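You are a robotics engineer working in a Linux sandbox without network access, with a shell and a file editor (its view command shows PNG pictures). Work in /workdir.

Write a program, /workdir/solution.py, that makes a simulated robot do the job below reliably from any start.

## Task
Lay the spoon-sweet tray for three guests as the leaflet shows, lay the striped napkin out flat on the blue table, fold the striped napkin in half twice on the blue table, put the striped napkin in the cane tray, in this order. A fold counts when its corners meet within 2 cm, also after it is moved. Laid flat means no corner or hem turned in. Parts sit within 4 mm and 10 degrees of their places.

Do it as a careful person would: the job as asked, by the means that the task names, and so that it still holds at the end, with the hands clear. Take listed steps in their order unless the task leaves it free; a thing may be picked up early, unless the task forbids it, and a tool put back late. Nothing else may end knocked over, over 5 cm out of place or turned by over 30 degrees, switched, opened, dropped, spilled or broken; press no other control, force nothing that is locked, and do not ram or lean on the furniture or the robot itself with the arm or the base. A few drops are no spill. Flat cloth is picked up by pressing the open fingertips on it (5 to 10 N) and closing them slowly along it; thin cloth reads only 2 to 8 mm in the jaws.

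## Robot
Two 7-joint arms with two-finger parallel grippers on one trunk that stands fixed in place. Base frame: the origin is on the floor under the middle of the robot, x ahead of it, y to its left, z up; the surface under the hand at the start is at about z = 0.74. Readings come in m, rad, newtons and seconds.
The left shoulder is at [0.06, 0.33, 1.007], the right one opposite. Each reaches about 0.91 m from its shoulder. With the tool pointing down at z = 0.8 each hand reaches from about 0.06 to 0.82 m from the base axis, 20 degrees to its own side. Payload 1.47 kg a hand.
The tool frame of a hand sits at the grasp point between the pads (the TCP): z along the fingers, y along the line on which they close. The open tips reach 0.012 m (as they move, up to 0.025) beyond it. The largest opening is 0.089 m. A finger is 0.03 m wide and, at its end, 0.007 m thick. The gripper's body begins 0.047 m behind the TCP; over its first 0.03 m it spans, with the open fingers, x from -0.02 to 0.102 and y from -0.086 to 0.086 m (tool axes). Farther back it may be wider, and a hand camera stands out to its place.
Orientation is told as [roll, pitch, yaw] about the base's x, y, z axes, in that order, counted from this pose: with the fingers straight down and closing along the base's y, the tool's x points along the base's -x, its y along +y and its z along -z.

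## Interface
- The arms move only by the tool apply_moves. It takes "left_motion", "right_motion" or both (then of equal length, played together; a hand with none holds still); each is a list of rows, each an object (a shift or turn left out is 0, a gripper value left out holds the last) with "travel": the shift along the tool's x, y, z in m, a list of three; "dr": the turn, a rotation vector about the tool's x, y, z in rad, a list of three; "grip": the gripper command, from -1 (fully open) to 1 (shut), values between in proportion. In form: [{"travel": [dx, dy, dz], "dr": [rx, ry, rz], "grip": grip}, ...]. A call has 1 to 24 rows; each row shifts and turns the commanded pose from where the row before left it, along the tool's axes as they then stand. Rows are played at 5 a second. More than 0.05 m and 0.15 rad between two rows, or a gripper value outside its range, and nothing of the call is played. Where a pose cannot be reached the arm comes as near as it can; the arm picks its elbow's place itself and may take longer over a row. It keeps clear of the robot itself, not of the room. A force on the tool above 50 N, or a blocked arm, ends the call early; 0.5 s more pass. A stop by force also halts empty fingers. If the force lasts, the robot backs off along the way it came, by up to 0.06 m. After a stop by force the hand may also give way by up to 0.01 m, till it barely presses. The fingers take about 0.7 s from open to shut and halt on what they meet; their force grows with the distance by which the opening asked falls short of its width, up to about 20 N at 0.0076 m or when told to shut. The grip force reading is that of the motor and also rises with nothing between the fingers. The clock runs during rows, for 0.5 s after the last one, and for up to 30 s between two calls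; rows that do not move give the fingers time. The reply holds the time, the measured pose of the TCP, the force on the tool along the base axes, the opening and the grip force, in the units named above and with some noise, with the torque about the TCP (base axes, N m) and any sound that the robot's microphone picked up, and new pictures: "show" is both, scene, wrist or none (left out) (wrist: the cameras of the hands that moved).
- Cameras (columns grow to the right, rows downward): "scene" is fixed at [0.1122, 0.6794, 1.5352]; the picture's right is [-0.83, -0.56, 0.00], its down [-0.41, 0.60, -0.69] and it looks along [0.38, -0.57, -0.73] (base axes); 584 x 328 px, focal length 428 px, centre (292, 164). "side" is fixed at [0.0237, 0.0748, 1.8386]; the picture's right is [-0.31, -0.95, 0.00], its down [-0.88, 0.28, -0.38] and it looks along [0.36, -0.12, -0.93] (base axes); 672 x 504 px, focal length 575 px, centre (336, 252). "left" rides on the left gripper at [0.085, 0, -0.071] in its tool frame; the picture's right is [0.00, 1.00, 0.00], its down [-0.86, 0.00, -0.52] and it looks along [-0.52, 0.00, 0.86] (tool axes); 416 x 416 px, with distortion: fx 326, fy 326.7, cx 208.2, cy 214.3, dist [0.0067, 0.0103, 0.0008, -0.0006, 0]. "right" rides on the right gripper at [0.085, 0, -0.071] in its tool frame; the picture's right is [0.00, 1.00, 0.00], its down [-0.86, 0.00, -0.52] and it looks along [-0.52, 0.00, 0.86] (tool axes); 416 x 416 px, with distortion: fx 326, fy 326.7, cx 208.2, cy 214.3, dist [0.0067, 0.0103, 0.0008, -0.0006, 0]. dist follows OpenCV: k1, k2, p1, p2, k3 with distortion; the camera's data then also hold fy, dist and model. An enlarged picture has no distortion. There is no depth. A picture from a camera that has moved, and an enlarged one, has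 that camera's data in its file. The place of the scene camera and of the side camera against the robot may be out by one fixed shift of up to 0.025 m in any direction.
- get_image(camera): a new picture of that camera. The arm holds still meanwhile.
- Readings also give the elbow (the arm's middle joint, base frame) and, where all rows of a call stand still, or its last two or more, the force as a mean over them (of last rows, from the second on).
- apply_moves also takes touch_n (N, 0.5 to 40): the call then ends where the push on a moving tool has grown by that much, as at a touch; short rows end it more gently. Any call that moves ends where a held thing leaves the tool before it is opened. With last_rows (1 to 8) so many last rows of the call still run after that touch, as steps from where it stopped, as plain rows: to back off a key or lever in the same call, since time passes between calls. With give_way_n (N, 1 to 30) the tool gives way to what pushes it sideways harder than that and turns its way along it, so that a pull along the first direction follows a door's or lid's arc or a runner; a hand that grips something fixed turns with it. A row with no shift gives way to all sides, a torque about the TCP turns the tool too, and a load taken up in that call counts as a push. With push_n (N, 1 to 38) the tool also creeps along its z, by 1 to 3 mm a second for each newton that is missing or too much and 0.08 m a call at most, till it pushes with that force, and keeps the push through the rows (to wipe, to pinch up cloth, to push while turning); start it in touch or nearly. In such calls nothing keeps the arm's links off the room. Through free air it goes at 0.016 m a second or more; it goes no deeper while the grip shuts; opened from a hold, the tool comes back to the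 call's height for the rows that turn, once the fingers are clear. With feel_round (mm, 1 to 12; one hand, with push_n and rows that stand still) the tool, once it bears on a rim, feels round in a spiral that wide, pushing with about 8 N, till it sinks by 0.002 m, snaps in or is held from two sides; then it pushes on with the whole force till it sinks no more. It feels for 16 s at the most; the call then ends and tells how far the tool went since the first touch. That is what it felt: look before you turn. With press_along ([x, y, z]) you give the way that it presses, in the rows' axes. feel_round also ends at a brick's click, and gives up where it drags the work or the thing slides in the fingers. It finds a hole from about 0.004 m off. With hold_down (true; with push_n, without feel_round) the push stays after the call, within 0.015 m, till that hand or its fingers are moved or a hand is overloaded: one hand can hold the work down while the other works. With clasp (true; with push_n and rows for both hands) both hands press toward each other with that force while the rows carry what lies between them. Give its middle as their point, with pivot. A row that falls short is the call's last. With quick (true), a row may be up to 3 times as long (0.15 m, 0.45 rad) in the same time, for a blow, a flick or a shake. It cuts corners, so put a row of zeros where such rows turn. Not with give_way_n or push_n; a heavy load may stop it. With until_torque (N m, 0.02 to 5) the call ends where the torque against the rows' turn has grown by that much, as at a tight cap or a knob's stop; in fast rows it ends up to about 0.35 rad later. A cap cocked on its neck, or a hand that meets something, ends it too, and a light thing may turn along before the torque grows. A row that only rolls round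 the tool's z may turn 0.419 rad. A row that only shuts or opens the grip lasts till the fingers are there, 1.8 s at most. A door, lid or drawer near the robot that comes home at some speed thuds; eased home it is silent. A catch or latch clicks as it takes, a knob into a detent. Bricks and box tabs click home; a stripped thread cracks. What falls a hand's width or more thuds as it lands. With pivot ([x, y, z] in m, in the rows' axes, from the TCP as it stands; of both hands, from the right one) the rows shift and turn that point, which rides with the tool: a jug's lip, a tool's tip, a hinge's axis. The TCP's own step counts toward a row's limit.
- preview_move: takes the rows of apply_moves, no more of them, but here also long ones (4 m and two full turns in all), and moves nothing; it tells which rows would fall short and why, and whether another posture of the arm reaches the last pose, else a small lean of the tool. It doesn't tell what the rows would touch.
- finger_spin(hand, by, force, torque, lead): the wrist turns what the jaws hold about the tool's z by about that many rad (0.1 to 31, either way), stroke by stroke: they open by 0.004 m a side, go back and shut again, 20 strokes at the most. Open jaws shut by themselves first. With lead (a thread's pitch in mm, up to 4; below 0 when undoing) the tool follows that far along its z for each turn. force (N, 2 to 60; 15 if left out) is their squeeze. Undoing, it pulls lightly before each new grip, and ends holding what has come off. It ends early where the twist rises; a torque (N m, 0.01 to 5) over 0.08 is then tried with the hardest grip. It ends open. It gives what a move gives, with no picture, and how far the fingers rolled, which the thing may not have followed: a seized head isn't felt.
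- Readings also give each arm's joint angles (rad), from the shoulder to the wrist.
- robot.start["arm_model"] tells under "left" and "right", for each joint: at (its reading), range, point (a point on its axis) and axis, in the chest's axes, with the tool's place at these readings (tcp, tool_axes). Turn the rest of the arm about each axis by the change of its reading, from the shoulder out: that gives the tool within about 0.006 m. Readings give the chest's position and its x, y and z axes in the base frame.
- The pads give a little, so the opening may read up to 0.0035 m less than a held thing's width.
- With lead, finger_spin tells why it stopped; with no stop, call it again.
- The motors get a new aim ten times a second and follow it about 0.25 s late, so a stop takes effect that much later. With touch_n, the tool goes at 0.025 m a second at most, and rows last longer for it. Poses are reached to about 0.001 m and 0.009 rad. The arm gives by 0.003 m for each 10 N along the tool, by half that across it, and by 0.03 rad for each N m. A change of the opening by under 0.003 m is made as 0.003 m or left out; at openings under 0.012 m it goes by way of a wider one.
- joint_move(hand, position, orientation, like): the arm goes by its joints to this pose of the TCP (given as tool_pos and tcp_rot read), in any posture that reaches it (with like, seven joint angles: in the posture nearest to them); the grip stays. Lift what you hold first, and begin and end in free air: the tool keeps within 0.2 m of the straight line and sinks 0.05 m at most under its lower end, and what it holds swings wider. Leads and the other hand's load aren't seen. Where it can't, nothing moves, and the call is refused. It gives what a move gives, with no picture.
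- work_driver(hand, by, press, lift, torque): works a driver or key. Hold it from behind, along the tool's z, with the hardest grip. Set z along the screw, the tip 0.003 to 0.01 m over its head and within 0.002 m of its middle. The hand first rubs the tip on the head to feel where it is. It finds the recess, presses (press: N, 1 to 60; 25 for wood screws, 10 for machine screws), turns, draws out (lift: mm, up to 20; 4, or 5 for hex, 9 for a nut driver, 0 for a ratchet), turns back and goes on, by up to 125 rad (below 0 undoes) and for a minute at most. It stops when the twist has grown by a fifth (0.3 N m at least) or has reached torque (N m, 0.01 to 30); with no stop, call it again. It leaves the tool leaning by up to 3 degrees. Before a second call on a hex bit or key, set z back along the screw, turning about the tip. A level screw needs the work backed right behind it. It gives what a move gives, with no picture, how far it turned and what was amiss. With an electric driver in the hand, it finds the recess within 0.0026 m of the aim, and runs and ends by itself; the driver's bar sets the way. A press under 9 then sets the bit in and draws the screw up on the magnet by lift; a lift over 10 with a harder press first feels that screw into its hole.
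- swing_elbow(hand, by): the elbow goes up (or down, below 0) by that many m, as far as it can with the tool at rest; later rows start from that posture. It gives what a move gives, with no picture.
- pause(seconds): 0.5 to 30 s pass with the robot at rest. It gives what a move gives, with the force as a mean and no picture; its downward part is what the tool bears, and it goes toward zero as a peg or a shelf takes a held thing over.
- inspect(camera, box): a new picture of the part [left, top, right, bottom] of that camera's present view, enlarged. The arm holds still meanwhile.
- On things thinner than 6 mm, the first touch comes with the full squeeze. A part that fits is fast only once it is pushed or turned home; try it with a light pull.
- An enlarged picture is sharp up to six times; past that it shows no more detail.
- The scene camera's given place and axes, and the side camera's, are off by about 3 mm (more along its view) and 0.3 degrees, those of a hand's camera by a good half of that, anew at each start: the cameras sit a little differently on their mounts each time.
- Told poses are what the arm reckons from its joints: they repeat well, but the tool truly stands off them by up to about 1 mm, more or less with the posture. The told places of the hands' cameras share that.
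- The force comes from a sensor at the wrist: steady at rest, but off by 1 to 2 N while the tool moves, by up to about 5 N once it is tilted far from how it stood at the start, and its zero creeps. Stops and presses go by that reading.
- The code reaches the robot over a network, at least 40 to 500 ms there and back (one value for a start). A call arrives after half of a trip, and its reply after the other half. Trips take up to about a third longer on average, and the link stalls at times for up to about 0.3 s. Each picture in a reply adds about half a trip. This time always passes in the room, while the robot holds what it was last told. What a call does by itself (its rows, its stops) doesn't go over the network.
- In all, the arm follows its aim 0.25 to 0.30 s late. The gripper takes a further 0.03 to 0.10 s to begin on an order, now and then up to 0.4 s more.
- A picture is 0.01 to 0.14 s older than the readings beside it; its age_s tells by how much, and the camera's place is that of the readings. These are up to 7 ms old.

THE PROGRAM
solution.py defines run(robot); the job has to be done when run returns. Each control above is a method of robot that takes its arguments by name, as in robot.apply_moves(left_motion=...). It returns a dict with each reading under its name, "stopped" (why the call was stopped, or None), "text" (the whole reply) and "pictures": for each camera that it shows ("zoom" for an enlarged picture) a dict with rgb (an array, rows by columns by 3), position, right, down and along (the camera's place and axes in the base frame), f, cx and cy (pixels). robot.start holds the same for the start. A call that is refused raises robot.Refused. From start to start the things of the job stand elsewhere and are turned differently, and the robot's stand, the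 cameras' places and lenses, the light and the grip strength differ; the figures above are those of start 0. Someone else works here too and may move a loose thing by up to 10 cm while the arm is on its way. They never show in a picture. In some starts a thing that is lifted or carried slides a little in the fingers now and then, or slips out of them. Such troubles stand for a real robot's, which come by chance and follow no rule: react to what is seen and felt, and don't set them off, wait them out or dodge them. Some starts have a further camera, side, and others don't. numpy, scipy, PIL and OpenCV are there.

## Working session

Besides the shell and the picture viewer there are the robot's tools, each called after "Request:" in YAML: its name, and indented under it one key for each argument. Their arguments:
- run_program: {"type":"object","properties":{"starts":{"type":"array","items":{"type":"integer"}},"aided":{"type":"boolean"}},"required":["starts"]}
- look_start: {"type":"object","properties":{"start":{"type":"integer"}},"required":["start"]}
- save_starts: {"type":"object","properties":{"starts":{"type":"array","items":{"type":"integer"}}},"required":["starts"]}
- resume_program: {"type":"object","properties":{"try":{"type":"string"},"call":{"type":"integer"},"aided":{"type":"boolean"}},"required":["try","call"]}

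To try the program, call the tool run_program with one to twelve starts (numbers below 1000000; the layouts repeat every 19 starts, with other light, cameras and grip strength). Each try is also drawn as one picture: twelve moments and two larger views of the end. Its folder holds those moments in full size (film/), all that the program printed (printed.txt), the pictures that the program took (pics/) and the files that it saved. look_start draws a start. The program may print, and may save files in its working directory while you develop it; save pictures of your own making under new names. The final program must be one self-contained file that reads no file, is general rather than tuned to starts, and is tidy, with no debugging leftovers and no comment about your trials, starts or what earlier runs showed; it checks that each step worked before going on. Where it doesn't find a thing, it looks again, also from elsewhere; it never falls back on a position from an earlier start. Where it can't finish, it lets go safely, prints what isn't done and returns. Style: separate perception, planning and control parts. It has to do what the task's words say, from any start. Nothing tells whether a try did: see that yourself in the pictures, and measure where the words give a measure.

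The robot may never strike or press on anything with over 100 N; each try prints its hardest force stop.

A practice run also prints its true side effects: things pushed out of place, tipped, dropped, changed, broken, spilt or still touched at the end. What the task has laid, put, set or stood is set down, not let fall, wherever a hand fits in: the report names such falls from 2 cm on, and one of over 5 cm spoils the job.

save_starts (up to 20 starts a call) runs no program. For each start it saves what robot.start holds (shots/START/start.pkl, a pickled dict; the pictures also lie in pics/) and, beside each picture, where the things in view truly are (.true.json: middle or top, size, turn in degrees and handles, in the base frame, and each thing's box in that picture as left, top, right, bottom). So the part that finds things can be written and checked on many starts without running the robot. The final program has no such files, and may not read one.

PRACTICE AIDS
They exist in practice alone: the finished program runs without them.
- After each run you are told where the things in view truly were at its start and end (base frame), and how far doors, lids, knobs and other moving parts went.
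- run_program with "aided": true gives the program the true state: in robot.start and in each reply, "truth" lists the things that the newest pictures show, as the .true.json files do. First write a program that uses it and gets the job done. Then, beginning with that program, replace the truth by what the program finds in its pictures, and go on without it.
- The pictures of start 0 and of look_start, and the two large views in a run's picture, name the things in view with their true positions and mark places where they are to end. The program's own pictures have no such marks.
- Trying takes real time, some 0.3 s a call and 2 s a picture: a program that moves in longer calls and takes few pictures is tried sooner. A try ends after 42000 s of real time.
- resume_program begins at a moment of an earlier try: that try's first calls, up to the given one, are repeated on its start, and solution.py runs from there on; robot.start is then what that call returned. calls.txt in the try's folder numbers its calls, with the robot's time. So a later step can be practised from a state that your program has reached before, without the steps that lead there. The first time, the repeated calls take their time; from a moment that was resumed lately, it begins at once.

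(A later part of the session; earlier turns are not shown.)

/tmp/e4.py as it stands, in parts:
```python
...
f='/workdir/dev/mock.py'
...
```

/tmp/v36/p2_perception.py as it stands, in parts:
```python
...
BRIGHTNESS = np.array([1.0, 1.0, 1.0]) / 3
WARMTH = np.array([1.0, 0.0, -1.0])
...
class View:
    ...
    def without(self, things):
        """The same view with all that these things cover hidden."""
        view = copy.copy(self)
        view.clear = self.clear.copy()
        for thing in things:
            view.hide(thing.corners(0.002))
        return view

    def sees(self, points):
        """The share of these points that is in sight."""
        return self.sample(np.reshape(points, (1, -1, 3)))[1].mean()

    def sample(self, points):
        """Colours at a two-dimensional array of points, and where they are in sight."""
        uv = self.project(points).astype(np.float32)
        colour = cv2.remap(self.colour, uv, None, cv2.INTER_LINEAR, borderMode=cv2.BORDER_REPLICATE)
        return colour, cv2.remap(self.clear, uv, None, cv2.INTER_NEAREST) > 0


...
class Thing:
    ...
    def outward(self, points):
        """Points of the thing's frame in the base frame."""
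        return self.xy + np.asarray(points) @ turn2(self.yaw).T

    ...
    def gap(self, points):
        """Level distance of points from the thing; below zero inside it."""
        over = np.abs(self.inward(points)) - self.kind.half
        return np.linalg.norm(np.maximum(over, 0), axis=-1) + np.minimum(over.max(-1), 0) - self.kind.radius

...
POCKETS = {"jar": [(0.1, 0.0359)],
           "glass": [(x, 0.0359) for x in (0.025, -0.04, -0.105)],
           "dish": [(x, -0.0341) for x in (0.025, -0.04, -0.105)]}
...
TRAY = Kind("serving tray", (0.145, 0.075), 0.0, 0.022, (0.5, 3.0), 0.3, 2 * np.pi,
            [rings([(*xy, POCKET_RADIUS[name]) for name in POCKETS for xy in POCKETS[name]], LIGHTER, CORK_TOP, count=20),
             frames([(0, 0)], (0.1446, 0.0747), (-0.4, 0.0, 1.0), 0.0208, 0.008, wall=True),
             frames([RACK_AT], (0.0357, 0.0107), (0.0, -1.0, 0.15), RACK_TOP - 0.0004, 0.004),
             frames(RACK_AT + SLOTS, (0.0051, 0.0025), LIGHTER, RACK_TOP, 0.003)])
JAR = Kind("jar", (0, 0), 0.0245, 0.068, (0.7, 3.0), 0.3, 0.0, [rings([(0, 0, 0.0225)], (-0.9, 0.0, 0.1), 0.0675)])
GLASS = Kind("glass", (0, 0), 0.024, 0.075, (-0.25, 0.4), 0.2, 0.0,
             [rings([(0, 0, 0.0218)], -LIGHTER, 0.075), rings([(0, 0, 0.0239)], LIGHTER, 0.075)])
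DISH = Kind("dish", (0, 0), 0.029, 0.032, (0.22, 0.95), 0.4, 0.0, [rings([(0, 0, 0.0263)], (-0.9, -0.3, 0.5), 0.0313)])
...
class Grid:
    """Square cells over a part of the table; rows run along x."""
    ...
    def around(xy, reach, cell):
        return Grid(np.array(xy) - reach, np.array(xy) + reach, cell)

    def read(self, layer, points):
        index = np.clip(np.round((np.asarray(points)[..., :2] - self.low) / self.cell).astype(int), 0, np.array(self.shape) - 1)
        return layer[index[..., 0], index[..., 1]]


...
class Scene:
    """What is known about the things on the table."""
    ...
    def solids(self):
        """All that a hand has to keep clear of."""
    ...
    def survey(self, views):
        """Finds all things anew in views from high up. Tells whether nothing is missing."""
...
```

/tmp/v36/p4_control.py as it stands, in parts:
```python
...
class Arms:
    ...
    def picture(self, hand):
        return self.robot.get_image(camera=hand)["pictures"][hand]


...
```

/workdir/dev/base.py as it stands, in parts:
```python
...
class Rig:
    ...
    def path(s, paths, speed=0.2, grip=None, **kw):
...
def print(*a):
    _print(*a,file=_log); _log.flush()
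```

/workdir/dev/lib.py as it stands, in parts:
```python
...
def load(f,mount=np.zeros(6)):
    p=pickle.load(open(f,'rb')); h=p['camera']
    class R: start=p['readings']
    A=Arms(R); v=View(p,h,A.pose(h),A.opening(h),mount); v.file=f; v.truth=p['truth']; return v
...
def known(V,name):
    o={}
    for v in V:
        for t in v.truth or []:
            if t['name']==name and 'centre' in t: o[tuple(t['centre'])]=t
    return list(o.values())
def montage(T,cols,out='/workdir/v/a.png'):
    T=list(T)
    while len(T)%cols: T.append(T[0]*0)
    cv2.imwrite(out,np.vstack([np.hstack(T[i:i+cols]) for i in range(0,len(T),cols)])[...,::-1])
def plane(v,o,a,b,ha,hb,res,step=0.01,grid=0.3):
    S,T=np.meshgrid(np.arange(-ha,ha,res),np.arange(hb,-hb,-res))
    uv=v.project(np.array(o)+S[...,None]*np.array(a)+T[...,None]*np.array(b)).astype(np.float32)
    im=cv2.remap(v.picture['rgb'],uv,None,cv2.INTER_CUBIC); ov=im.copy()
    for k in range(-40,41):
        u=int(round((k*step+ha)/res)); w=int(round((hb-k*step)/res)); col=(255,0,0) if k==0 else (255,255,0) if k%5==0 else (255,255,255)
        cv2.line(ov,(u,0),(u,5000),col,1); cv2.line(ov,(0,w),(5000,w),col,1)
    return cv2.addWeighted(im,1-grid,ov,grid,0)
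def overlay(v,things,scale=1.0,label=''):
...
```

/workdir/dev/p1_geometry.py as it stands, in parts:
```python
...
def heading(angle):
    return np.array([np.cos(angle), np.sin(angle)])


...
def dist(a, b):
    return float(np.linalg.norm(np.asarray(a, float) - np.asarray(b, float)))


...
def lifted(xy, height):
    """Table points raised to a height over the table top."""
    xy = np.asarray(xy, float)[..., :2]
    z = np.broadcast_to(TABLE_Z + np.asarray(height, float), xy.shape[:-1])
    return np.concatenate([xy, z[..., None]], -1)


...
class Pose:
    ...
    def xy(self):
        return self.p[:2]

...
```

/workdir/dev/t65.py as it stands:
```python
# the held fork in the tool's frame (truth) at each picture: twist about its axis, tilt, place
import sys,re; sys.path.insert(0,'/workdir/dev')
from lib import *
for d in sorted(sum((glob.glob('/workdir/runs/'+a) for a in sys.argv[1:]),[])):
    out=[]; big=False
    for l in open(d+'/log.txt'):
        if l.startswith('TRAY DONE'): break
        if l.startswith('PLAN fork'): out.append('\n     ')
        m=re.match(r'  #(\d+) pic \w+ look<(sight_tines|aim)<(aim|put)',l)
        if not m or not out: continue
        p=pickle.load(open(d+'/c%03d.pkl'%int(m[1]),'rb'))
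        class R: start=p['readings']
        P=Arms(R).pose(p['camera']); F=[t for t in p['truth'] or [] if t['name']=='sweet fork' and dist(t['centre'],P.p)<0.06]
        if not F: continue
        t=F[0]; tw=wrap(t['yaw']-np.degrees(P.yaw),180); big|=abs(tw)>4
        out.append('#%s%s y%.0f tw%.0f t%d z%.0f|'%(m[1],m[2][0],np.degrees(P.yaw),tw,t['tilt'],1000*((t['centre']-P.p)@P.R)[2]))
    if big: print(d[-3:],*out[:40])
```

```bash
cd /workdir/runs; grep -v '^  #' 054_start258/log.txt | sed '/TRAY DONE/q' | cut -c1-150 | sed -n 8,45p; echo ======; grep -v '^  #' 054_start260/log.txt | sed '/TRAY DONE/q' | cut -c1-170 | sed -n 1,400p | grep -v "^   refresh.* 1.0$" | sed -n 1,75p
```

```text
   refresh serving tray [0.4821 0.0693] [ 0.0002 -0.    ] 0.0012 1.0
mount left [-1.5536 -1.514   0.621  -2.5797 -1.5181 -3.1494] 0.9856
   refresh jar [0.3338 0.0696] [0.0024 0.0023] 0.0 0.9688
   align [0.4164 0.4549] 1.0
DOWN jar 0 [0. 0.] 0.0082
   refresh jar [0.437  0.1671] [-0.0011 -0.0017] 0.0 0.9062
SEATED jar [-1.0802 -1.7025] True
PLAN glass Transfer(hand='left', tilt=0.0, pick=P(0.3329 0.2147 h0.0701 y2.71 l-0.00,0.00), place=P(0.4434 0.0940 h0.0781 y2.43 l-0.00,0.00), cost=np.
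   refresh glass [0.3341 0.2171] [0.0012 0.0024] 0.0 0.8281
   refresh dish [0.2222 0.3176] [0.001  0.0023] 0.0 1.0
   align [-0.5147 -0.2821] 1.0
DOWN glass 0 [0. 0.] 0.008
   refresh glass [0.4427 0.0927] [-0.0003 -0.0011] 0.0 0.9107
SEATED glass [-0.2575 -1.0544] True
PLAN glass Transfer(hand='left', tilt=0.0, pick=P(0.4389 0.2875 h0.0701 y3.05 l-0.00,0.00), place=P(0.4476 0.0289 h0.0781 y2.17 l-0.00,0.00), cost=np.
   refresh glass [0.4398 0.2902] [0.0009 0.0028] 0.0 0.8438
SETBACK the jaws missed it
PLAN glass Transfer(hand='left', tilt=0.0, pick=P(0.4398 0.2902 h0.0701 y3.05 l-0.00,0.00), place=P(0.4476 0.0289 h0.0781 y2.17 l-0.00,0.00), cost=np.
   refresh glass [0.4805 0.3652] [0.0408 0.075 ] 0.0 0.8689
PLAN glass Transfer(hand='left', tilt=0.0, pick=P(0.4805 0.3652 h0.0701 y3.23 l-0.00,-0.00), place=P(0.4476 0.0289 h0.0781 y2.17 l-0.00,0.00), cost=np
   refresh glass [0.4808 0.365 ] [ 0.0002 -0.0003] 0.0 0.8281
   align [-0.3435 -0.0467] 1.0
DOWN glass 0 [0. 0.] 0.0079
   refresh glass [0.4475 0.0278] [ 0.0003 -0.001 ] 0.0 0.9375
SEATED glass [ 0.3097 -1.034 ] True
PLAN glass Transfer(hand='left', tilt=0.0, pick=P(0.6098 0.3064 h0.0701 y3.14 l-0.00,0.00), place=P(0.4519 -0.0360 h0.0781 y2.17 l-0.00,0.00), cost=np
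   refresh glass [0.6102 0.3091] [0.0003 0.0027] 0.0 0.8125
   align [0.2305 0.1116] 1.0
DOWN glass 0 [0. 0.] 0.0158
DOWN glass 1 [ 0.  -1.6] 0.0156
DOWN glass 2 [0.  1.6] 0.016
DOWN glass 3 [-1.5  0. ] 0.0161
DOWN glass 4 [1.5 0. ] 0.0078
   refresh glass [ 0.452  -0.0363] [-0.0001 -0.0005] 0.0 0.9167
SEATED glass [-0.0606 -0.4662] True
PLAN dish Transfer(hand='right', tilt=0.0, pick=P(0.1961 0.1486 h0.0395 y4.45 l-0.00,-0.00), place=P(0.5126 0.0988 h0.0475 y4.09 l-0.00,-0.00), cost=n
UNWIND left [-1.025, -0.442, 0.026, 2.086, 0.014, 1.491, -0.051]
   refresh serving tray [0.483  0.0715] [0.0025 0.    ] 0.0021 0.9942
======
survey [('serving tray', array([0.4617, 0.0542]), np.float64(4.8), np.float64(0.73)), ('cane tray', array([ 0.4028, -0.4906]), np.float64(0.98), np.float64(0.92)), ('leaf
PLAN jar Transfer(hand='left', tilt=0.0, pick=P(0.3893 0.2799 h0.0549 y2.97 l-0.00,0.00), place=P(0.5062 -0.0423 h0.0629 y8.73 l-0.00,0.00), cost=np.float64(0.00265410745
   refresh serving tray [0.4587 0.0532] [-0.0031 -0.0011] 0.0068 0.9961
   refresh serving tray [0.4585 0.0534] [-0.0001  0.0002] -0.0013 0.7071
   refresh serving tray [0.4619 0.0542] [0.0034 0.0008] -0.0021 0.797
   refresh serving tray [0.4609 0.0571] [-0.001   0.0029] 0.0023 0.823
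   refresh serving tray [0.4613 0.0572] [0.0004 0.0001] 0.001 0.9826
mount left [ -7.6322   1.7772  -0.3095  -3.0365  48.0013 -80.3897] 0.9515
   refresh jar [0.3864 0.2797] [-0.0029 -0.0002] 0.0 0.9688
   align [0.2324 0.0291] 0.2
   align [-0.0559  0.7975] 1.0
DOWN jar 0 [0. 0.] 0.0082
SEATED jar [-0.4515  0.1859] True
PLAN glass Transfer(hand='left', tilt=0.0, pick=P(0.2923 0.2129 h0.0701 y2.71 l-0.00,0.00), place=P(0.4912 0.0328 h0.0781 y8.82 l-0.00,0.00), cost=np.float64(0.1707905125
   refresh glass [0.2895 0.2133] [-0.0028  0.0004] 0.0 0.8594
   align [6.0666 1.6789] 1.0
DOWN glass 0 [0. 0.] 0.0083
   refresh glass [0.4963 0.0346] [-0.0011  0.0001] 0.0 0.875
SEATED glass [-1.0544  0.1068] True
PLAN glass Transfer(hand='left', tilt=0.0, pick=P(0.4748 0.3511 h0.0701 y3.23 l-0.00,-0.00), place=P(0.4854 0.0984 h0.0781 y8.56 l-0.00,0.00), cost=np.float64(0.040106533
   refresh glass [0.4726 0.3506] [-0.0022 -0.0005] 0.0 0.875
   align [6.2038 0.495 ] 1.0
DOWN glass 0 [0. 0.] 0.016
DOWN glass 1 [ 0.  -1.6] 0.0159
DOWN glass 2 [0.  1.6] 0.0156
DOWN glass 3 [-1.5  0. ] 0.0158
DOWN glass 4 [1.5 0. ] 0.016
   align [ 0.0527 -0.375 ] 1.0
DOWN glass 5 [0. 0.] 0.0156
DOWN glass 6 [ 0.  -1.6] 0.0156
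DOWN glass 7 [0.  1.6] 0.0157
DOWN glass 8 [-1.5  0. ] 0.0152
DOWN glass 9 [1.5 0. ] 0.0155
DOWN glass 10 [-1.5 -1.6] 0.0151
DOWN glass 11 [-1.5  1.6] 0.0156
DOWN glass 12 [ 1.5 -1.6] 0.0155
DOWN glass 13 [1.5 1.6] 0.0154
DOWN glass 14 [0. 0.] 0.0152
DOWN glass 15 [ 0.  -1.6] 0.0153
DOWN glass 16 [0.  1.6] 0.0152
DOWN glass 17 [-1.5  0. ] 0.0151
DOWN glass 18 [1.5 0. ] 0.0153
DOWN glass 19 [-1.5 -1.6] 0.0149
DOWN glass 20 [-1.5  1.6] 0.0151
DOWN glass 21 [ 1.5 -1.6] 0.0154
DOWN glass 22 [1.5 1.6] 0.0152
DOWN glass 23 [-3.  0.] 0.0147
DOWN glass 24 [3. 0.] 0.0153
DOWN glass 25 [-3.  -1.6] 0.0145
DOWN glass 26 [-3.   1.6] 0.0147
survey [('serving tray', array([0.4576, 0.0529]), np.float64(4.81), np.float64(0.44)), ('cane tray', array([ 0.4034, -0.4892]), np.float64(0.98), np.float64(0.95)), ('lea
SETBACK it does not go in
PLAN glass Transfer(hand='left', tilt=0.0, pick=P(0.4666 0.3453 h0.0701 y3.14 l-0.00,0.00), place=P(0.4896 0.0961 h0.0781 y8.47 l-0.00,0.00), cost=np.float64(0.0493001725
   refresh glass [0.4626 0.3513] [-0.0039  0.0061] 0.0 0.9062
   align [1.9992 2.5827] 1.0
DOWN glass 0 [0. 0.] 0.0079
   refresh glass [0.4911 0.0987] [-0.0005  0.    ] 0.0 0.9219
SEATED glass [-0.4831  0.015 ] True
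PLAN glass Transfer(hand='left', tilt=0.0, pick=P(0.6093 0.4090 h0.0701 y3.32 l-0.00,-0.00), place=P(0.4856 0.1634 h0.0781 y8.47 l-0.00,0.00), cost=np.float64(0.061245321
   refresh glass [0.6106 0.4231] [0.0013 0.014 ] 0.0 0.8594
PLAN glass Transfer(hand='left', tilt=0.0, pick=P(0.6106 0.4231 h0.0701 y3.32 l-0.00,-0.00), place=P(0.4856 0.1634 h0.0781 y8.47 l-0.00,0.00), cost=np.float64(0.058789745
   refresh glass [0.6116 0.4228] [ 0.001  -0.0003] 0.0 0.8594
   align [0.5785 0.0285] 1.0
DOWN glass 0 [0. 0.] 0.0079
   refresh glass [0.4855 0.1632] [-0.0007 -0.0002] 0.0 0.9375
SEATED glass [-0.6696 -0.1565] True
PLAN dish Transfer(hand='left', tilt=0.0, pick=P(0.2965 0.0747 h0.0395 y2.36 l-0.00,0.00), place=P(0.4285 0.0274 h0.0475 y8.65 l-0.00,0.00), cost=np.float64(1.81461337373
   align [-0.2906  0.0321] 1.0
DOWN dish 0 [0. 0.] 0.0082
SEATED dish [1.8225 0.1243] True
survey [('serving tray', array([0.4621, 0.0469]), np.float64(4.89), np.float64(0.34)), ('cane tray', array([ 0.4031, -0.4896]), np.float64(0.97), np.float64(0.94)), ('lea
SETBACK it is not to be seen
survey [('serving tray', array([0.4627, 0.0469]), np.float64(4.89), np.float64(0.34)), ('cane tray', array([ 0.4028, -0.4897]), np.float64(0.98), np.float64(0.94)), ('lea
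SETBACK it is not to be seen
survey [('serving tray', array([0.4572, 0.0465]), np.float64(4.82), np.float64(0.33)), ('cane tray', array([ 0.4029, -0.4893]), np.float64(0.97), np.float64(0.95)), ('lea
```

```bash
cd /workdir/dev; cat > t66.py <<'EOF'
# changes of the truth between pictures, with the stops in between
import sys,re; sys.path.insert(0,'/workdir/dev')
from lib import *
d='/workdir/runs/'+sys.argv[1]; lo,hi=int(sys.argv[2]),int(sys.argv[3]); seen={}
for l in open(d+'/log.txt'):
    m=re.match(r'  #(\d+) ',l)
    if m: n=int(m[1])
    if n>hi: break
    if m and ' pic ' in l:
        p=pickle.load(open(d+'/c%03d.pkl'%n,'rb')); new=[]
        for t in p['truth'] or []:
            if 'centre' not in t or 'napkin' in t['name']: continue
            k=(tuple(t['centre']),t['tilt']); old=seen.setdefault(t['name'],[])
            if not any(dist(k[0],o[0])<0.0025 and abs(k[1]-o[1])<4 for o in old): old.append(k); new.append('%s %s t%d y%d'%(t['name'].split()[-1],t['centre'],t['tilt'],t['yaw']))
        if new and n>=lo: print('#',n,p['chain'][1],*new)
    elif n>=lo and (l.startswith(('PLAN','SETB','SEATED','mount')) or 'heard' in l or 'stopped' in l and 'touch' not in l or m and max(abs(float(x)) for f in re.findall(r'F\[(.*?)\]',l) or ['0'] for x in f.split(','))>6): print(l.rstrip()[:190])
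EOF
OMP_NUM_THREADS=1 python3 t66.py 054_start260 20 60; echo; OMP_NUM_THREADS=1 python3 t66.py 054_start258 130 420
```

```text
PLAN jar Transfer(hand='left', tilt=0.0, pick=P(0.3893 0.2799 h0.0549 y2.97 l-0.00,0.00), place=P(0.5062 -0.0423 h0.0629 y8.73 l-0.00,0.00), cost=np.float64(0.002654107458848154))
mount left [ -7.6322   1.7772  -0.3095  -3.0365  48.0013 -80.3897] 0.9515
# 49 aim jar [0.514, -0.037, 0.85] t0 y-151
# 51 aim jar [0.513, -0.037, 0.92] t0 y-152
# 53 aim jar [0.506, -0.041, 0.85] t0 y-152

# 161 seat_part glass [0.454, -0.035, 0.786] t0 y83
SEATED glass [-0.0606 -0.4662] True
PLAN dish Transfer(hand='right', tilt=0.0, pick=P(0.1961 0.1486 h0.0395 y4.45 l-0.00,-0.00), place=P(0.5126 0.0988 h0.0475 y4.09 l-0.00,-0.00), cost=np.float64(1.941010024752306))
mount right [-1.0319 -1.7914  4.3762 -1.2664 -3.7629 -0.0106] 0.9975
# 182 aim dish [0.516, 0.099, 0.831] t0 y132
# 192 seat_part dish [0.515, 0.099, 0.764] t0 y131
SEATED dish [ 1.0443 -0.0544] True
PLAN dish Transfer(hand='left', tilt=0.0, pick=P(0.2481 -0.1576 h0.0395 y1.92 l-0.00,0.00), place=P(0.5199 0.0351 h0.0475 y2.34 l-0.00,0.00), cost=np.float64(1.6801110401877377))
# 206 aim dish [0.521, 0.036, 0.831] t0 y96
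# 216 seat_part dish [0.518, 0.034, 0.764] t0 y96
SEATED dish [-1.1005 -0.5978] True
PLAN dish Transfer(hand='right', tilt=0.2, pick=P(0.2222 0.3176 h0.0420 y3.05 l-0.20,0.02), place=P(0.5217 -0.0311 h0.0500 y4.08 l-0.12,-0.16), cost=np.float64(4.585071354913489))
# 237 aim glass [0.465, 0.083, 0.79] t38 y159 dish [0.522, -0.031, 0.831] t0 y160
# 244 seat_part dish [0.523, -0.031, 0.764] t0 y161
SEATED dish [-0.0655 -0.6522] True
PLAN fork Transfer(hand='left', tilt=0.0, pick=P(0.2629 -0.0616 h0.1049 y1.04 l0.00,0.00), place=P(0.5104 0.1981 h0.1129 y1.64 l-0.00,0.00), cost=np.float64(0.22288608028947307))
# 259 sight_tines fork [0.284, 0.002, 0.922] t0 y-121
# 261 sight_tines fork [0.309, 0.002, 0.922] t0 y-121
# 263 sight_tines fork [0.258, 0.002, 0.922] t0 y-121
# 265 aim fork [0.511, 0.2, 0.895] t1 y-86
# 281 stand_fork glass [0.47, 0.075, 0.784] t59 y172 fork [0.511, 0.198, 0.808] t0 y-86
PLAN fork Transfer(hand='left', tilt=0.0, pick=P(0.2873 -0.0201 h0.1049 y4.17 l-0.00,-0.00), place=P(0.5098 0.1729 h0.1129 y1.64 l-0.00,0.00), cost=np.float64(0.31919198613097755))
# 291 sight_tines fork [0.289, -0.088, 0.922] t0 y-121
# 293 aim fork [0.511, 0.171, 0.893] t0 y93
# 326 sight_tines fork [0.509, 0.214, 0.922] t0 y93
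# 338 stand_fork fork [0.511, 0.174, 0.808] t0 y94
PLAN fork Transfer(hand='left', tilt=0.0, pick=P(0.2762 -0.0386 h0.1049 y1.03 l0.00,0.00), place=P(0.5113 0.1488 h0.1129 y1.64 l-0.00,0.00), cost=np.float64(0.21895074154243022))
# 349 sight_tines fork [0.287, 0.002, 0.922] t0 y-121
# 351 sight_tines fork [0.313, 0.001, 0.922] t0 y-121
# 353 sight_tines fork [0.261, 0.002, 0.922] t0 y-121
# 355 aim fork [0.512, 0.15, 0.894] t0 y-87
# 369 stand_fork fork [0.515, 0.151, 0.808] t1 y-86
# 381 find_basket tray [0.35, -0.644, 0.751] t0 y-79
  #402 t715/851 work_jaws<pinch_up<spread L P(0.3908 -0.1937 h0.0257 y2.39 l0.01,-0.00) F[1.0,1.2,6.0] w0.0024 g3 R P(0.5394 -0.3294 h0.0263 y2.39 l0.01,0.00) F[1.2,1.6,6.7] w0.0089 g13
  #417 t754/930 turn<spread<_sp R P(0.3997 -0.2755 h0.0196 y0.78 l0.00,0.00) F[0.4,0.3,6.3] w0.0703 g1
  #418 t758/945 turn<spread<_sp R P(0.4164 -0.2919 h0.0197 y2.36 l0.00,-0.00) F[0.3,0.4,7.1] w0.0703 g2
```

```bash
cd /workdir/runs; sed -n '/#216 /,/#238 /p' 054_start258/log.txt | cut -c1-200; sed -n '/^PLAN jar/,/^mount/p' 054_start260/log.txt | cut -c1-170; cd ../dev; python3 - <<'EOF'
from lib import *
T=[]
for n in range(26,42):
    f='/workdir/runs/054_start260/c%03d.pkl'%n
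    if os.path.exists(f):
        v=load(f); t=[t for t in v.truth if t['name']=='serving tray']; print(n,t and (t[0]['centre'],t[0]['yaw']), v.picture['age_s'] if 'age_s' in v.picture else '')
        if v.picture['chain'][1]=='calibrate': T.append(overlay(v,[Thing(TRAY,np.array(t[0]['centre'][:2]),np.radians(t[0]['yaw']))],0.7))
montage(T,5)
EOF
```

```text
  #216 pic left look<seat_part<persist
   refresh dish [0.5162 0.0331] [-0.0011 -0.0006] 0.0 1.0
SEATED dish [-1.1005 -0.5978] True
PLAN dish Transfer(hand='right', tilt=0.2, pick=P(0.2222 0.3176 h0.0420 y3.05 l-0.20,0.02), place=P(0.5217 -0.0311 h0.0500 y4.08 l-0.12,-0.16), cost=np.float64(4.585071354913489))
  #217 t393/466 travel<park<take_turn L P(0.2501 0.6191 h0.3606 y4.10 l0.01,-0.00) F[0.4,0.0,-0.1] w0.0641 g0
  #218 t399/470 travel<hover_over<pick R P(0.2219 0.2516 h0.1714 y2.99 l-0.19,0.01) F[-0.3,0.3,0.8] w0.0725 g0
  #219 t400/471 travel<hover_over<pick R P(0.2228 0.2606 h0.1692 y3.00 l-0.19,0.01) F[0.1,0.1,0.8] w0.0725 g0 right hand out of reach, appro.. row 1 (row 1: the arm would meet the other arm; short by 
  #220 t401/472 raise_elbow<travel<hover_over R P(0.2228 0.2606 h0.1693 y3.00 l-0.18,0.01) F[0.0,0.3,0.9] w0.0725 g0 right hand out of reach, appro..right hand out of reach, approached as far as the a
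  #221 t402/473 travel<hover_over<pick R P(0.2227 0.2618 h0.1694 y3.00 l-0.18,0.01) F[-0.1,0.3,0.7] w0.0725 g0 right hand out of reach, appro.. row 1 (row 1: the arm would meet the other arm; short by
  #222 pic right look<hover_over<pick
   refresh dish [0.2249 0.3199] [0.0028 0.0023] 0.0 1.0
  #223 t404/474 pick<seat_part<persist R P(0.2245 0.2915 h0.1136 y3.03 l-0.20,0.01) F[-0.2,0.1,0.5] w0.0725 g0 right hand out of reach, appro..n: row 2 (row 2: the arm would meet the other arm; short 
  #224 t406/475 settle<pick<seat_part R P(0.2243 0.3009 h0.0967 y3.03 l-0.20,0.02) F[0.0,0.4,0.7] w0.0725 g0 right hand out of reach, appro..an: row 1 (row 1: the arm would meet the other arm; short b
  #225 t407/476 settle<pick<seat_part R P(0.2242 0.3010 h0.0972 y3.03 l-0.20,0.02) F[-0.2,0.5,0.7] w0.0725 g0 right hand out of reach, appro..an: row 1 (row 1: the arm would meet the other arm; short 
  #226 t408/477 settle<pick<seat_part R P(0.2242 0.3010 h0.0972 y3.03 l-0.20,0.02) F[-0.1,0.5,0.7] w0.0725 g0 right hand out of reach, appro..an: row 1 (row 1: the arm would meet the other arm; short 
  #227 t409/478 settle<pick<seat_part R P(0.2242 0.3010 h0.0972 y3.03 l-0.20,0.02) F[-0.1,0.5,0.7] w0.0725 g0 right hand out of reach, appro..an: row 1 (row 1: the arm would meet the other arm; short 
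  #228 t412/480 pick<seat_part<persist R P(0.2244 0.3205 h0.0422 y3.05 l-0.20,0.01) F[0.1,0.3,0.9] w0.0725 g0
  #229 t413/481 settle<pick<seat_part R P(0.2255 0.3195 h0.0422 y3.05 l-0.20,0.01) F[-0.2,0.1,0.8] w0.0725 g0
  #230 t414/481 settle<pick<seat_part R P(0.2253 0.3203 h0.0410 y3.05 l-0.20,0.01) F[-0.2,0.1,1.0] w0.0725 g0
  #231 t415/482 settle<pick<seat_part R P(0.2243 0.3197 h0.0423 y3.05 l-0.20,0.01) F[-0.1,0.5,0.9] w0.0725 g0
  #232 t416/483 settle<pick<seat_part R P(0.2254 0.3196 h0.0428 y3.05 l-0.20,0.01) F[-0.2,0.4,0.8] w0.0725 g0
  #233 t418/485 set_opening<pick<seat_part R P(0.2254 0.3197 h0.0429 y3.05 l-0.20,0.01) F[-0.1,0.3,1.2] w0.0559 g17
  #234 t420/487 put<seat_part<persist R P(0.2253 0.3194 h0.0741 y3.05 l-0.20,0.01) F[0.0,0.2,0.5] w0.0559 g17 right hand out of reach, appro..n: row 3 (row 3: the arm would meet the other arm; short b
  #235 t421/488 travel<aim<put R P(0.2252 0.3195 h0.0739 y3.05 l-0.20,0.01) F[0.0,0.4,0.5] w0.0559 g17 right hand out of reach, appro..an: row 1 (row 1: the arm would meet the other arm; short by 0.04
  #236 t424/492 travel<aim<put R P(0.5232 -0.0295 h0.1180 y4.08 l-0.12,-0.16) F[-0.3,0.4,0.3] w0.0559 g18
  #237 pic right look<aim<put
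   align [2.6567 1.5662] 1.0
  #238 t428/497 probe<put<seat_part R P(0.5251 -0.0289 h0.0706 y4.09 l-0.12,-0.16) F[-0.3,0.2,0.8] w0.0559 g17
PLAN jar Transfer(hand='left', tilt=0.0, pick=P(0.3893 0.2799 h0.0549 y2.97 l-0.00,0.00), place=P(0.5062 -0.0423 h0.0629 y8.73 l-0.00,0.00), cost=np.float64(0.00265410745
  #30 t66/145 travel<calibrate<hover_over L P(0.4383 0.1159 h0.2551 y1.31 l-0.01,-0.00) F[-0.5,0.2,-0.3] w0.0888 g0
  #31 t68/147 travel<calibrate<hover_over L P(0.4612 0.0538 h0.2421 y0.97 l-0.01,-0.00) F[-0.2,-0.3,-0.4] w0.0888 g0
  #32 pic left look<calibrate<hover_over
   refresh serving tray [0.4587 0.0532] [-0.0031 -0.0011] 0.0068 0.9961
  #33 t70/149 travel<calibrate<hover_over L P(0.4628 0.0548 h0.1101 y0.97 l0.01,0.00) F[-0.2,-0.4,0.2] w0.0888 g0
  #34 pic left look<calibrate<hover_over
   refresh serving tray [0.4585 0.0534] [-0.0001  0.0002] -0.0013 0.7071
  #35 t74/151 travel<calibrate<hover_over L P(0.4613 0.0533 h0.1104 y2.54 l-0.00,-0.00) F[-0.1,-0.2,0.0] w0.0888 g0
  #36 pic left look<calibrate<hover_over
   refresh serving tray [0.4619 0.0542] [0.0034 0.0008] -0.0021 0.797
  #37 t77/154 travel<calibrate<hover_over L P(0.4618 0.0550 h0.1099 y4.11 l-0.00,0.00) F[-0.1,-0.2,-0.1] w0.0888 g0
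  #38 pic left look<calibrate<hover_over
   refresh serving tray [0.4609 0.0571] [-0.001   0.0029] 0.0023 0.823
  #39 t79/156 travel<calibrate<hover_over L P(0.4611 0.0547 h0.2404 y4.11 l0.00,-0.00) F[-0.2,-0.4,-0.1] w0.0888 g0
  #40 pic left look<calibrate<hover_over
   refresh serving tray [0.4613 0.0572] [0.0004 0.0001] 0.001 0.9826
mount left [ -7.6322   1.7772  -0.3095  -3.0365  48.0013 -80.3897] 0.9515
26 ([0.46, 0.054, 0.761], -85.0) 0.096
28 ([0.46, 0.054, 0.761], -85.0) 0.093
32 ([0.46, 0.054, 0.761], -85.0) 0.119
34 ([0.46, 0.054, 0.761], -85.0) 0.12
36 ([0.46, 0.054, 0.761], -85.0) 0.121
38 ([0.46, 0.054, 0.761], -85.0) 0.109
40 ([0.46, 0.054, 0.761], -85.0) 0.093
```

View /workdir/v/a.png

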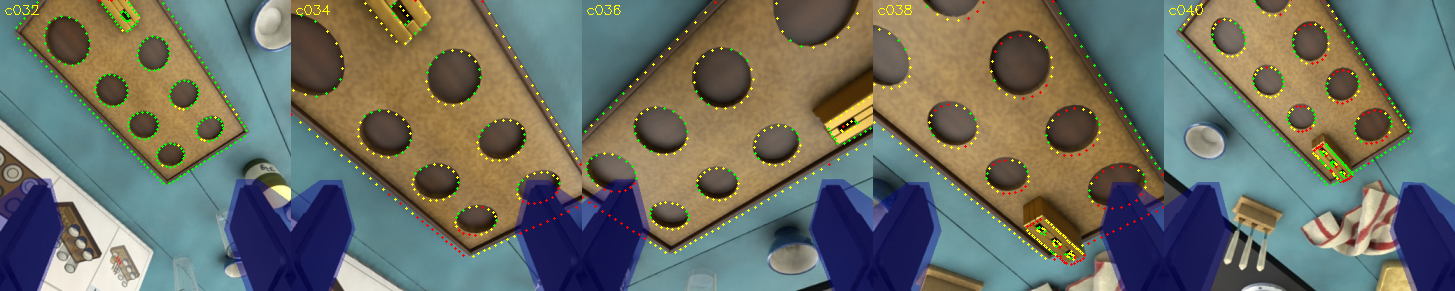

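```bash
cd /workdir/dev; mkdir -p old/v42; cp p*.py old/v42/
cat > t67.py <<'EOF'
# surveys after slips -> cache of (views, truth)
import sys,re; sys.path.insert(0,'/workdir/dev')
from lib import *
import lib
def surveys(d):
    out=[]; cur=[]
    for l in open('/workdir/runs/'+d+'/log.txt'):
        m=re.match(r'  #(\d+) pic \w+ look<survey',l)
        if m: cur.append(int(m[1]))
        if l.startswith('survey') and cur: out.append(cur[:11]); cur=[]
    return out
CASES={'015_start141':1,'031_start165':1,'031_start165 ':-1,'031_start167':1,'031_start168':1,'031_start170':1,'032_start180':1,'034_start203':1,'045_start240':-1}
def case(d,k):
    d=d.strip(); V=[load('/workdir/runs/%s/c%03d.pkl'%(d,n)) for n in surveys(d)[k]]; S=Scene()
    tr=lambda name:known(V,name)
    t=tr('serving tray')[0]; tray=Thing(TRAY,np.array(t['centre'][:2]),np.radians(t['yaw'])); S.tray=tray
    for kind,name in ((JAR,'fig sweet jar'),(GLASS,'guest glass'),(DISH,'sweet dish')):
        for p in POCKETS[kind.name]:
            if any(dist(x['centre'][:2],tray.outward(p))<0.005 and x['tilt']<5 for x in tr(name)): S.seated.append((kind,p))
    S.survey(V); lying=[x for n in ('fig sweet jar','guest glass','sweet dish','sweet fork') for x in tr(n) if x['tilt']>12]
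    return V,S,lying
if __name__=='__main__':
    for d,k in CASES.items():
        V,S,lying=case(d,k); print(d,len(surveys(d.strip())),len(S.seated),[t.kind.name for t in S.loose],[(x['name'],x['centre'],x['yaw'],x['tilt']) for x in lying])
EOF
ls ../runs | grep start141; OMP_NUM_THREADS=1 timeout 550 python3 t67.py
```

```text
015_start141
015_start141 7 3 ['dish', 'dish', 'dish'] [('guest glass', [0.542, 0.369, 0.761], -173.0, 88)]
031_start165 7 2 ['dish', 'dish', 'dish', 'glass'] [('guest glass', [0.414, 0.275, 0.761], -49.0, 88)]
031_start165  7 2 ['dish', 'dish', 'dish'] [('guest glass', [0.611, 0.281, 0.761], 26.0, 88), ('guest glass', [0.414, 0.275, 0.761], -49.0, 88)]
031_start167 7 0 ['dish', 'dish', 'dish', 'glass', 'glass', 'glass'] [('fig sweet jar', [0.641, 0.256, 0.764], 21.0, 91)]
031_start168 8 1 ['dish', 'dish', 'dish', 'glass', 'glass'] [('guest glass', [0.549, 0.27, 0.777], 178.0, 87)]
031_start170 2 7 [] [('sweet fork', [0.493, 0.035, 0.745], -88.0, 89)]
032_start180 7 3 ['dish', 'dish', 'dish'] [('guest glass', [0.475, 0.458, 0.776], -155.0, 60)]
034_start203 8 2 ['dish', 'dish', 'dish', 'glass'] [('guest glass', [0.404, 0.39, 0.762], -162.0, 87)]
045_start240 11 6 [] []
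```

```bash
cd /workdir/dev; cat > t68.py <<'EOF'
from t67 import *
def grain_field(views, grid, heights, eps=0.06):
    total, count = np.zeros(grid.shape, np.complex64), np.zeros(grid.shape, np.float32)
    for view in views:
        colour, seen = view.sample(lifted(grid.xy, heights))
        shade = (colour @ BRIGHTNESS).astype(np.float32)
        step = (cv2.Sobel(shade, -1, 0, 1) + 1j * cv2.Sobel(shade, -1, 1, 0)) / 4
        seen = cv2.erode(seen.astype(np.uint8), None)
        total -= seen * step ** 2 / (np.abs(step) ** 2 + eps ** 2)
        count += seen
    return total / np.maximum(count, 1)
if __name__=='__main__':
    import pickle; T=[]; C=[]
    for d,k in list(CASES.items())[:8]:
        V,S,lying=case(d,k); x=lying[0]; g=Grid.around(x['centre'][:2],0.25,0.001)
        keep=[s for s in S.solids() if s is not S.tray]
        W=[v.without(keep) for v in V]
        f=grain_field(W,g,0.0215+0.016*(S.tray.gap(g.xy)<0))*(S.table.gap(g.xy)<-0.01)
        m=ndimage.gaussian_filter(f,14); c=np.unravel_index(np.abs(m).argmax(),g.shape)
        at=g.read(m,np.array(x['centre']))
        print(d,x['name'],'peak %.2f'%abs(m[c]),np.round(1000*(g.xy[c]-x['centre'][:2])),'there %.2f'%abs(at),'yaw',round(np.degrees(np.angle(at)/2)),x['yaw'])
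        hsv=np.dstack([(np.angle(f)%(2*np.pi))*90/np.pi,np.full(g.shape,255),np.clip(np.abs(f)*400,0,255)]).astype(np.uint8)
        a=cv2.cvtColor(hsv,cv2.COLOR_HSV2RGB); b=np.clip(np.abs(m)*700,0,255).astype(np.uint8)[...,None].repeat(3,2)
        T+= [cv2.resize(i[::-1,::-1].copy(),(330,330),interpolation=cv2.INTER_AREA) for i in (a,b)]
    montage(T,4)
EOF
OMP_NUM_THREADS=1 timeout 550 python3 t68.py
```

```text
015_start141 guest glass peak 0.35 [190. -83.] there 0.29 yaw -77 -173.0
031_start165 guest glass peak 0.37 [ 128. -250.] there 0.26 yaw 33 -49.0
031_start165  guest glass peak 0.38 [ -80. -179.] there 0.28 yaw -61 26.0
031_start167 fig sweet jar peak 0.37 [  94. -111.] there 0.08 yaw 26 21.0
031_start168 guest glass peak 0.38 [-9. 10.] there 0.34 yaw -84 178.0
031_start170 sweet fork peak 0.36 [ 116. -233.] there 0.26 yaw -89 -88.0
032_start180 guest glass peak 0.34 [  91. -250.] there 0.20 yaw -78 -155.0
034_start203 guest glass peak 0.35 [ 124. -250.] there 0.26 yaw -76 -162.0
```

View /workdir/v/a.png

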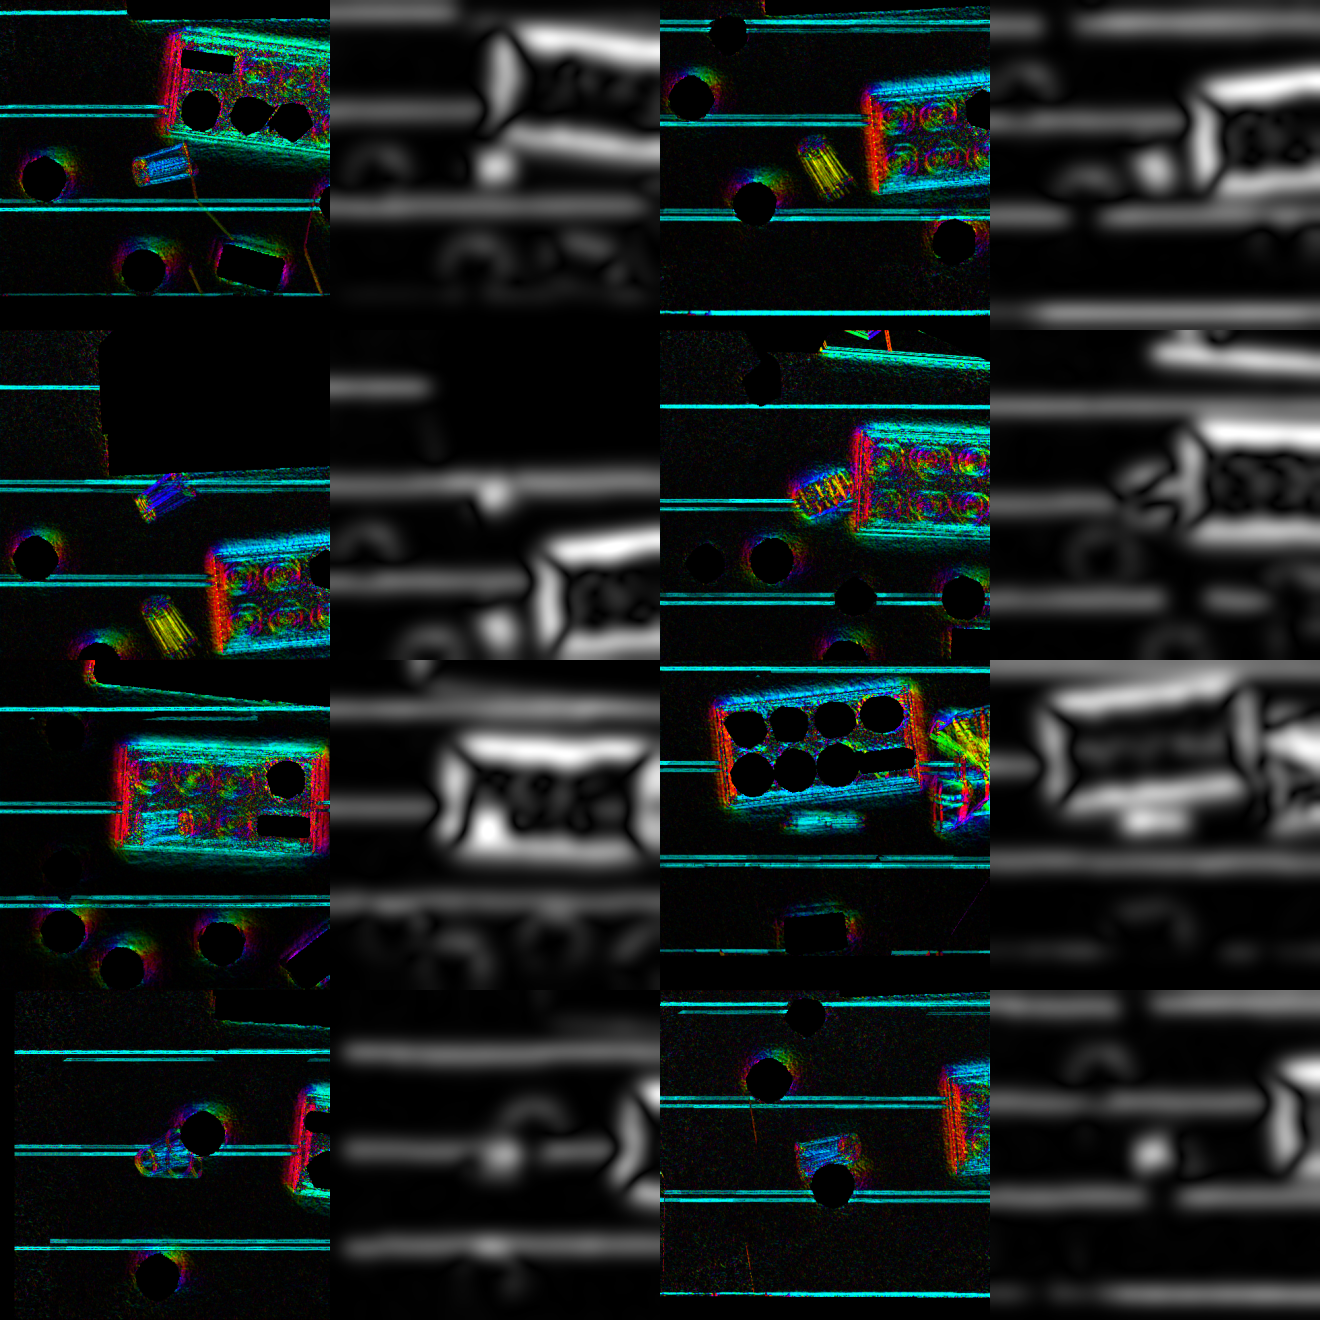

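```bash
cd /workdir/dev; cat > t69.py <<'EOF'
from t68 import *
T=[]
for d,h,ax in (('031_start167',0.0245,0.045),('031_start170',0.005,0.065)):
    V,S,lying=case(d,1); x=lying[0]; a=heading(np.radians(x['yaw']))
    for v in V:
        if v.sees(np.array([x['centre']]))<1: continue
        s=np.arange(-ax,ax,0.005); P=lifted(np.array(x['centre'][:2])+s[:,None,None]*a,h+0.0*s[:,None]); c,_=v.sample(P); c=c[:,0]
        print(d,v.file[-8:]); print('  bright',np.round(c@BRIGHTNESS,1)); print('  warm  ',np.round(c@WARMTH,1)); print('  green ',np.round(c@[-.5,1,-.5],2))
        T.append(plane(v,lifted(x['centre'][:2],h),[*a,0],[-a[1],a[0],0],0.065,0.04,0.0004,grid=0.12))
montage(T,3)
EOF
OMP_NUM_THREADS=1 timeout 550 python3 t69.py
```

```text
031_start167 c076.pkl
  bright [-0.  -0.1 -0.1 -0.2  0.1  0.5  0.1 -0.  -0.2 -0.  -0.6 -0.6 -0.6 -0.5  0.3 -0.2 -0.1 -0.1]
  warm   [ 0.1  0.1  0.1  0.1  0.3  0.5  0.5  0.5  0.6  0.6  0.9  0.8  0.7  0.6  0.3 -0.  -0.  -0. ]
  green  [-0.02 -0.01 -0.01 -0.03 -0.08 -0.1  -0.04 -0.02  0.05  0.01  0.24  0.18  0.15  0.05 -0.08 -0.01 -0.01 -0.  ]
031_start167 c078.pkl
  bright [-0.1 -0.1 -0.2 -0.2  0.1  0.5  0.5  0.5  0.4  0.1 -0.  -0.6  0.4  0.4  0.1 -0.5 -0.4 -0.2]
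  warm   [ 0.   0.   0.1  0.   0.3  0.4  0.4  0.4  0.4  0.3  0.3  0.1  0.4  0.4  0.3 -0.  -0.  -0. ]
  green  [-0.02 -0.03 -0.02 -0.02 -0.08 -0.11 -0.11 -0.11 -0.13 -0.15 -0.15 -0.17 -0.1  -0.09 -0.08 -0.01 -0.   -0.01]
031_start167 c080.pkl
  bright [-0.2 -0.2 -0.2 -0.3  0.4  0.5  0.5  0.5  0.4  0.5  0.5  0.4  0.4  0.3  0.1 -0.7 -0.5 -0.3]
  warm   [ 0.   0.   0.   0.1  0.4  0.4  0.4  0.4  0.4  0.4  0.4  0.4  0.4  0.4  0.3  0.  -0.  -0. ]
  green  [-0.01 -0.   -0.02 -0.03 -0.1  -0.1  -0.11 -0.11 -0.11 -0.1  -0.1  -0.09 -0.09 -0.08 -0.08 -0.02 -0.    0.  ]
031_start167 c094.pkl
  bright [-0.3 -0.4 -0.5 -0.7  0.2  0.4  0.4  0.5  0.5  0.5  0.5  0.3  0.4  0.4  0.3 -0.2 -0.2 -0.2]
  warm   [-0.   0.   0.   0.1  0.5  0.5  0.5  0.4  0.4  0.4  0.4  0.4  0.4  0.4  0.4  0.  -0.  -0. ]
  green  [-0.01 -0.01 -0.01 -0.01 -0.08 -0.08 -0.09 -0.1  -0.1  -0.1  -0.1  -0.12 -0.12 -0.1  -0.09  0.01 -0.    0.01]
031_start170 c309.pkl
  bright [-0.  -0.1 -0.1  0.1  0.2  0.2  0.3  0.2  0.2  0.2  0.1  0.1  0.  -0.  -0.2 -0.2 -0.2 -0.2 -0.3 -0.2 -0.3 -0.3 -0.2 -0.2 -0.1  0. ]
  warm   [ 0.  -0.   0.   0.3  0.5  0.4  0.5  0.4  0.5  0.4  0.4  0.4  0.4  0.3  0.   0.   0.   0.  -0.  -0.  -0.   0.   0.   0.  -0.  -0. ]
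  green  [ 0.    0.01  0.01 -0.04 -0.07 -0.07 -0.07 -0.07 -0.06 -0.07 -0.06 -0.05 -0.05 -0.05  0.    0.01 -0.    0.    0.   -0.    0.   -0.01  0.   -0.    0.01  0.01]
031_start170 c311.pkl
  bright [ 0.   0.  -0.   0.4  0.5  0.5  0.5  0.5  0.5  0.5  0.4  0.4  0.3  0.3  0.   0.   0.   0.1  0.2  0.2  0.2  0.2  0.2  0.1  0.   0. ]
  warm   [0.  0.  0.  0.4 0.4 0.4 0.4 0.4 0.4 0.4 0.4 0.4 0.4 0.3 0.1 0.2 0.1 0.2 0.2 0.2 0.2 0.2 0.2 0.2 0.  0. ]
  green  [ 0.    0.01 -0.   -0.06 -0.06 -0.06 -0.06 -0.06 -0.06 -0.05 -0.05 -0.05 -0.04 -0.04 -0.04 -0.04 -0.03 -0.05 -0.05 -0.06 -0.06 -0.06 -0.05 -0.03 -0.    0.  ]
031_start170 c313.pkl
  bright [-0.9 -0.9 -0.9 -0.9  0.4  0.4  0.4  0.4  0.4  0.4  0.4  0.4  0.4  0.3 -0.1  0.2  0.3  0.4  0.4  0.4  0.4  0.4  0.5  0.5  0.4  0.4]
  warm   [0.4 0.4 0.4 0.5 0.5 0.5 0.5 0.5 0.5 0.5 0.5 0.5 0.5 0.4 0.2 0.2 0.3 0.3 0.3 0.3 0.3 0.3 0.3 0.3 0.3 0.3]
  green  [-0.08 -0.1  -0.09 -0.07 -0.06 -0.06 -0.06 -0.05 -0.06 -0.05 -0.05 -0.05 -0.05 -0.05 -0.04 -0.05 -0.06 -0.07 -0.07 -0.08 -0.08 -0.08 -0.08 -0.08 -0.08 -0.08]
031_start170 c325.pkl
  bright [0.1 0.2 0.1 0.5 0.4 0.5 0.5 0.5 0.5 0.5 0.4 0.4 0.5 0.5 0.4 0.4 0.5 0.5 0.3 0.3 0.3 0.4 0.4 0.5 0.2 0.2]
  warm   [0.1 0.1 0.1 0.4 0.5 0.5 0.5 0.5 0.5 0.5 0.5 0.5 0.5 0.5 0.4 0.4 0.4 0.4 0.4 0.3 0.3 0.4 0.4 0.4 0.2 0.1]
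  green  [-0.02 -0.03 -0.03 -0.11 -0.1  -0.1  -0.1  -0.1  -0.1  -0.1  -0.1  -0.1  -0.1  -0.1  -0.12 -0.1  -0.1  -0.09 -0.1  -0.1  -0.09 -0.1  -0.11 -0.11 -0.05 -0.03]
031_start170 c327.pkl
  bright [ 0.1  0.1  0.1  0.4  0.4  0.4  0.4  0.4  0.4  0.4  0.4  0.4  0.4  0.4 -0.6 -0.5 -0.5 -0.5 -0.5 -0.5 -0.5 -0.5 -0.5 -0.5 -0.1 -0. ]
  warm   [-0.  -0.  -0.   0.4  0.4  0.4  0.4  0.4  0.4  0.4  0.4  0.4  0.4  0.4  0.3  0.2  0.2  0.2  0.2  0.2  0.2  0.2  0.2  0.2  0.  -0. ]
  green  [-0.01 -0.01  0.   -0.11 -0.13 -0.13 -0.13 -0.13 -0.13 -0.13 -0.13 -0.12 -0.12 -0.12 -0.04 -0.04 -0.04 -0.04 -0.03 -0.04 -0.05 -0.04 -0.05 -0.04 -0.    0.  ]
```

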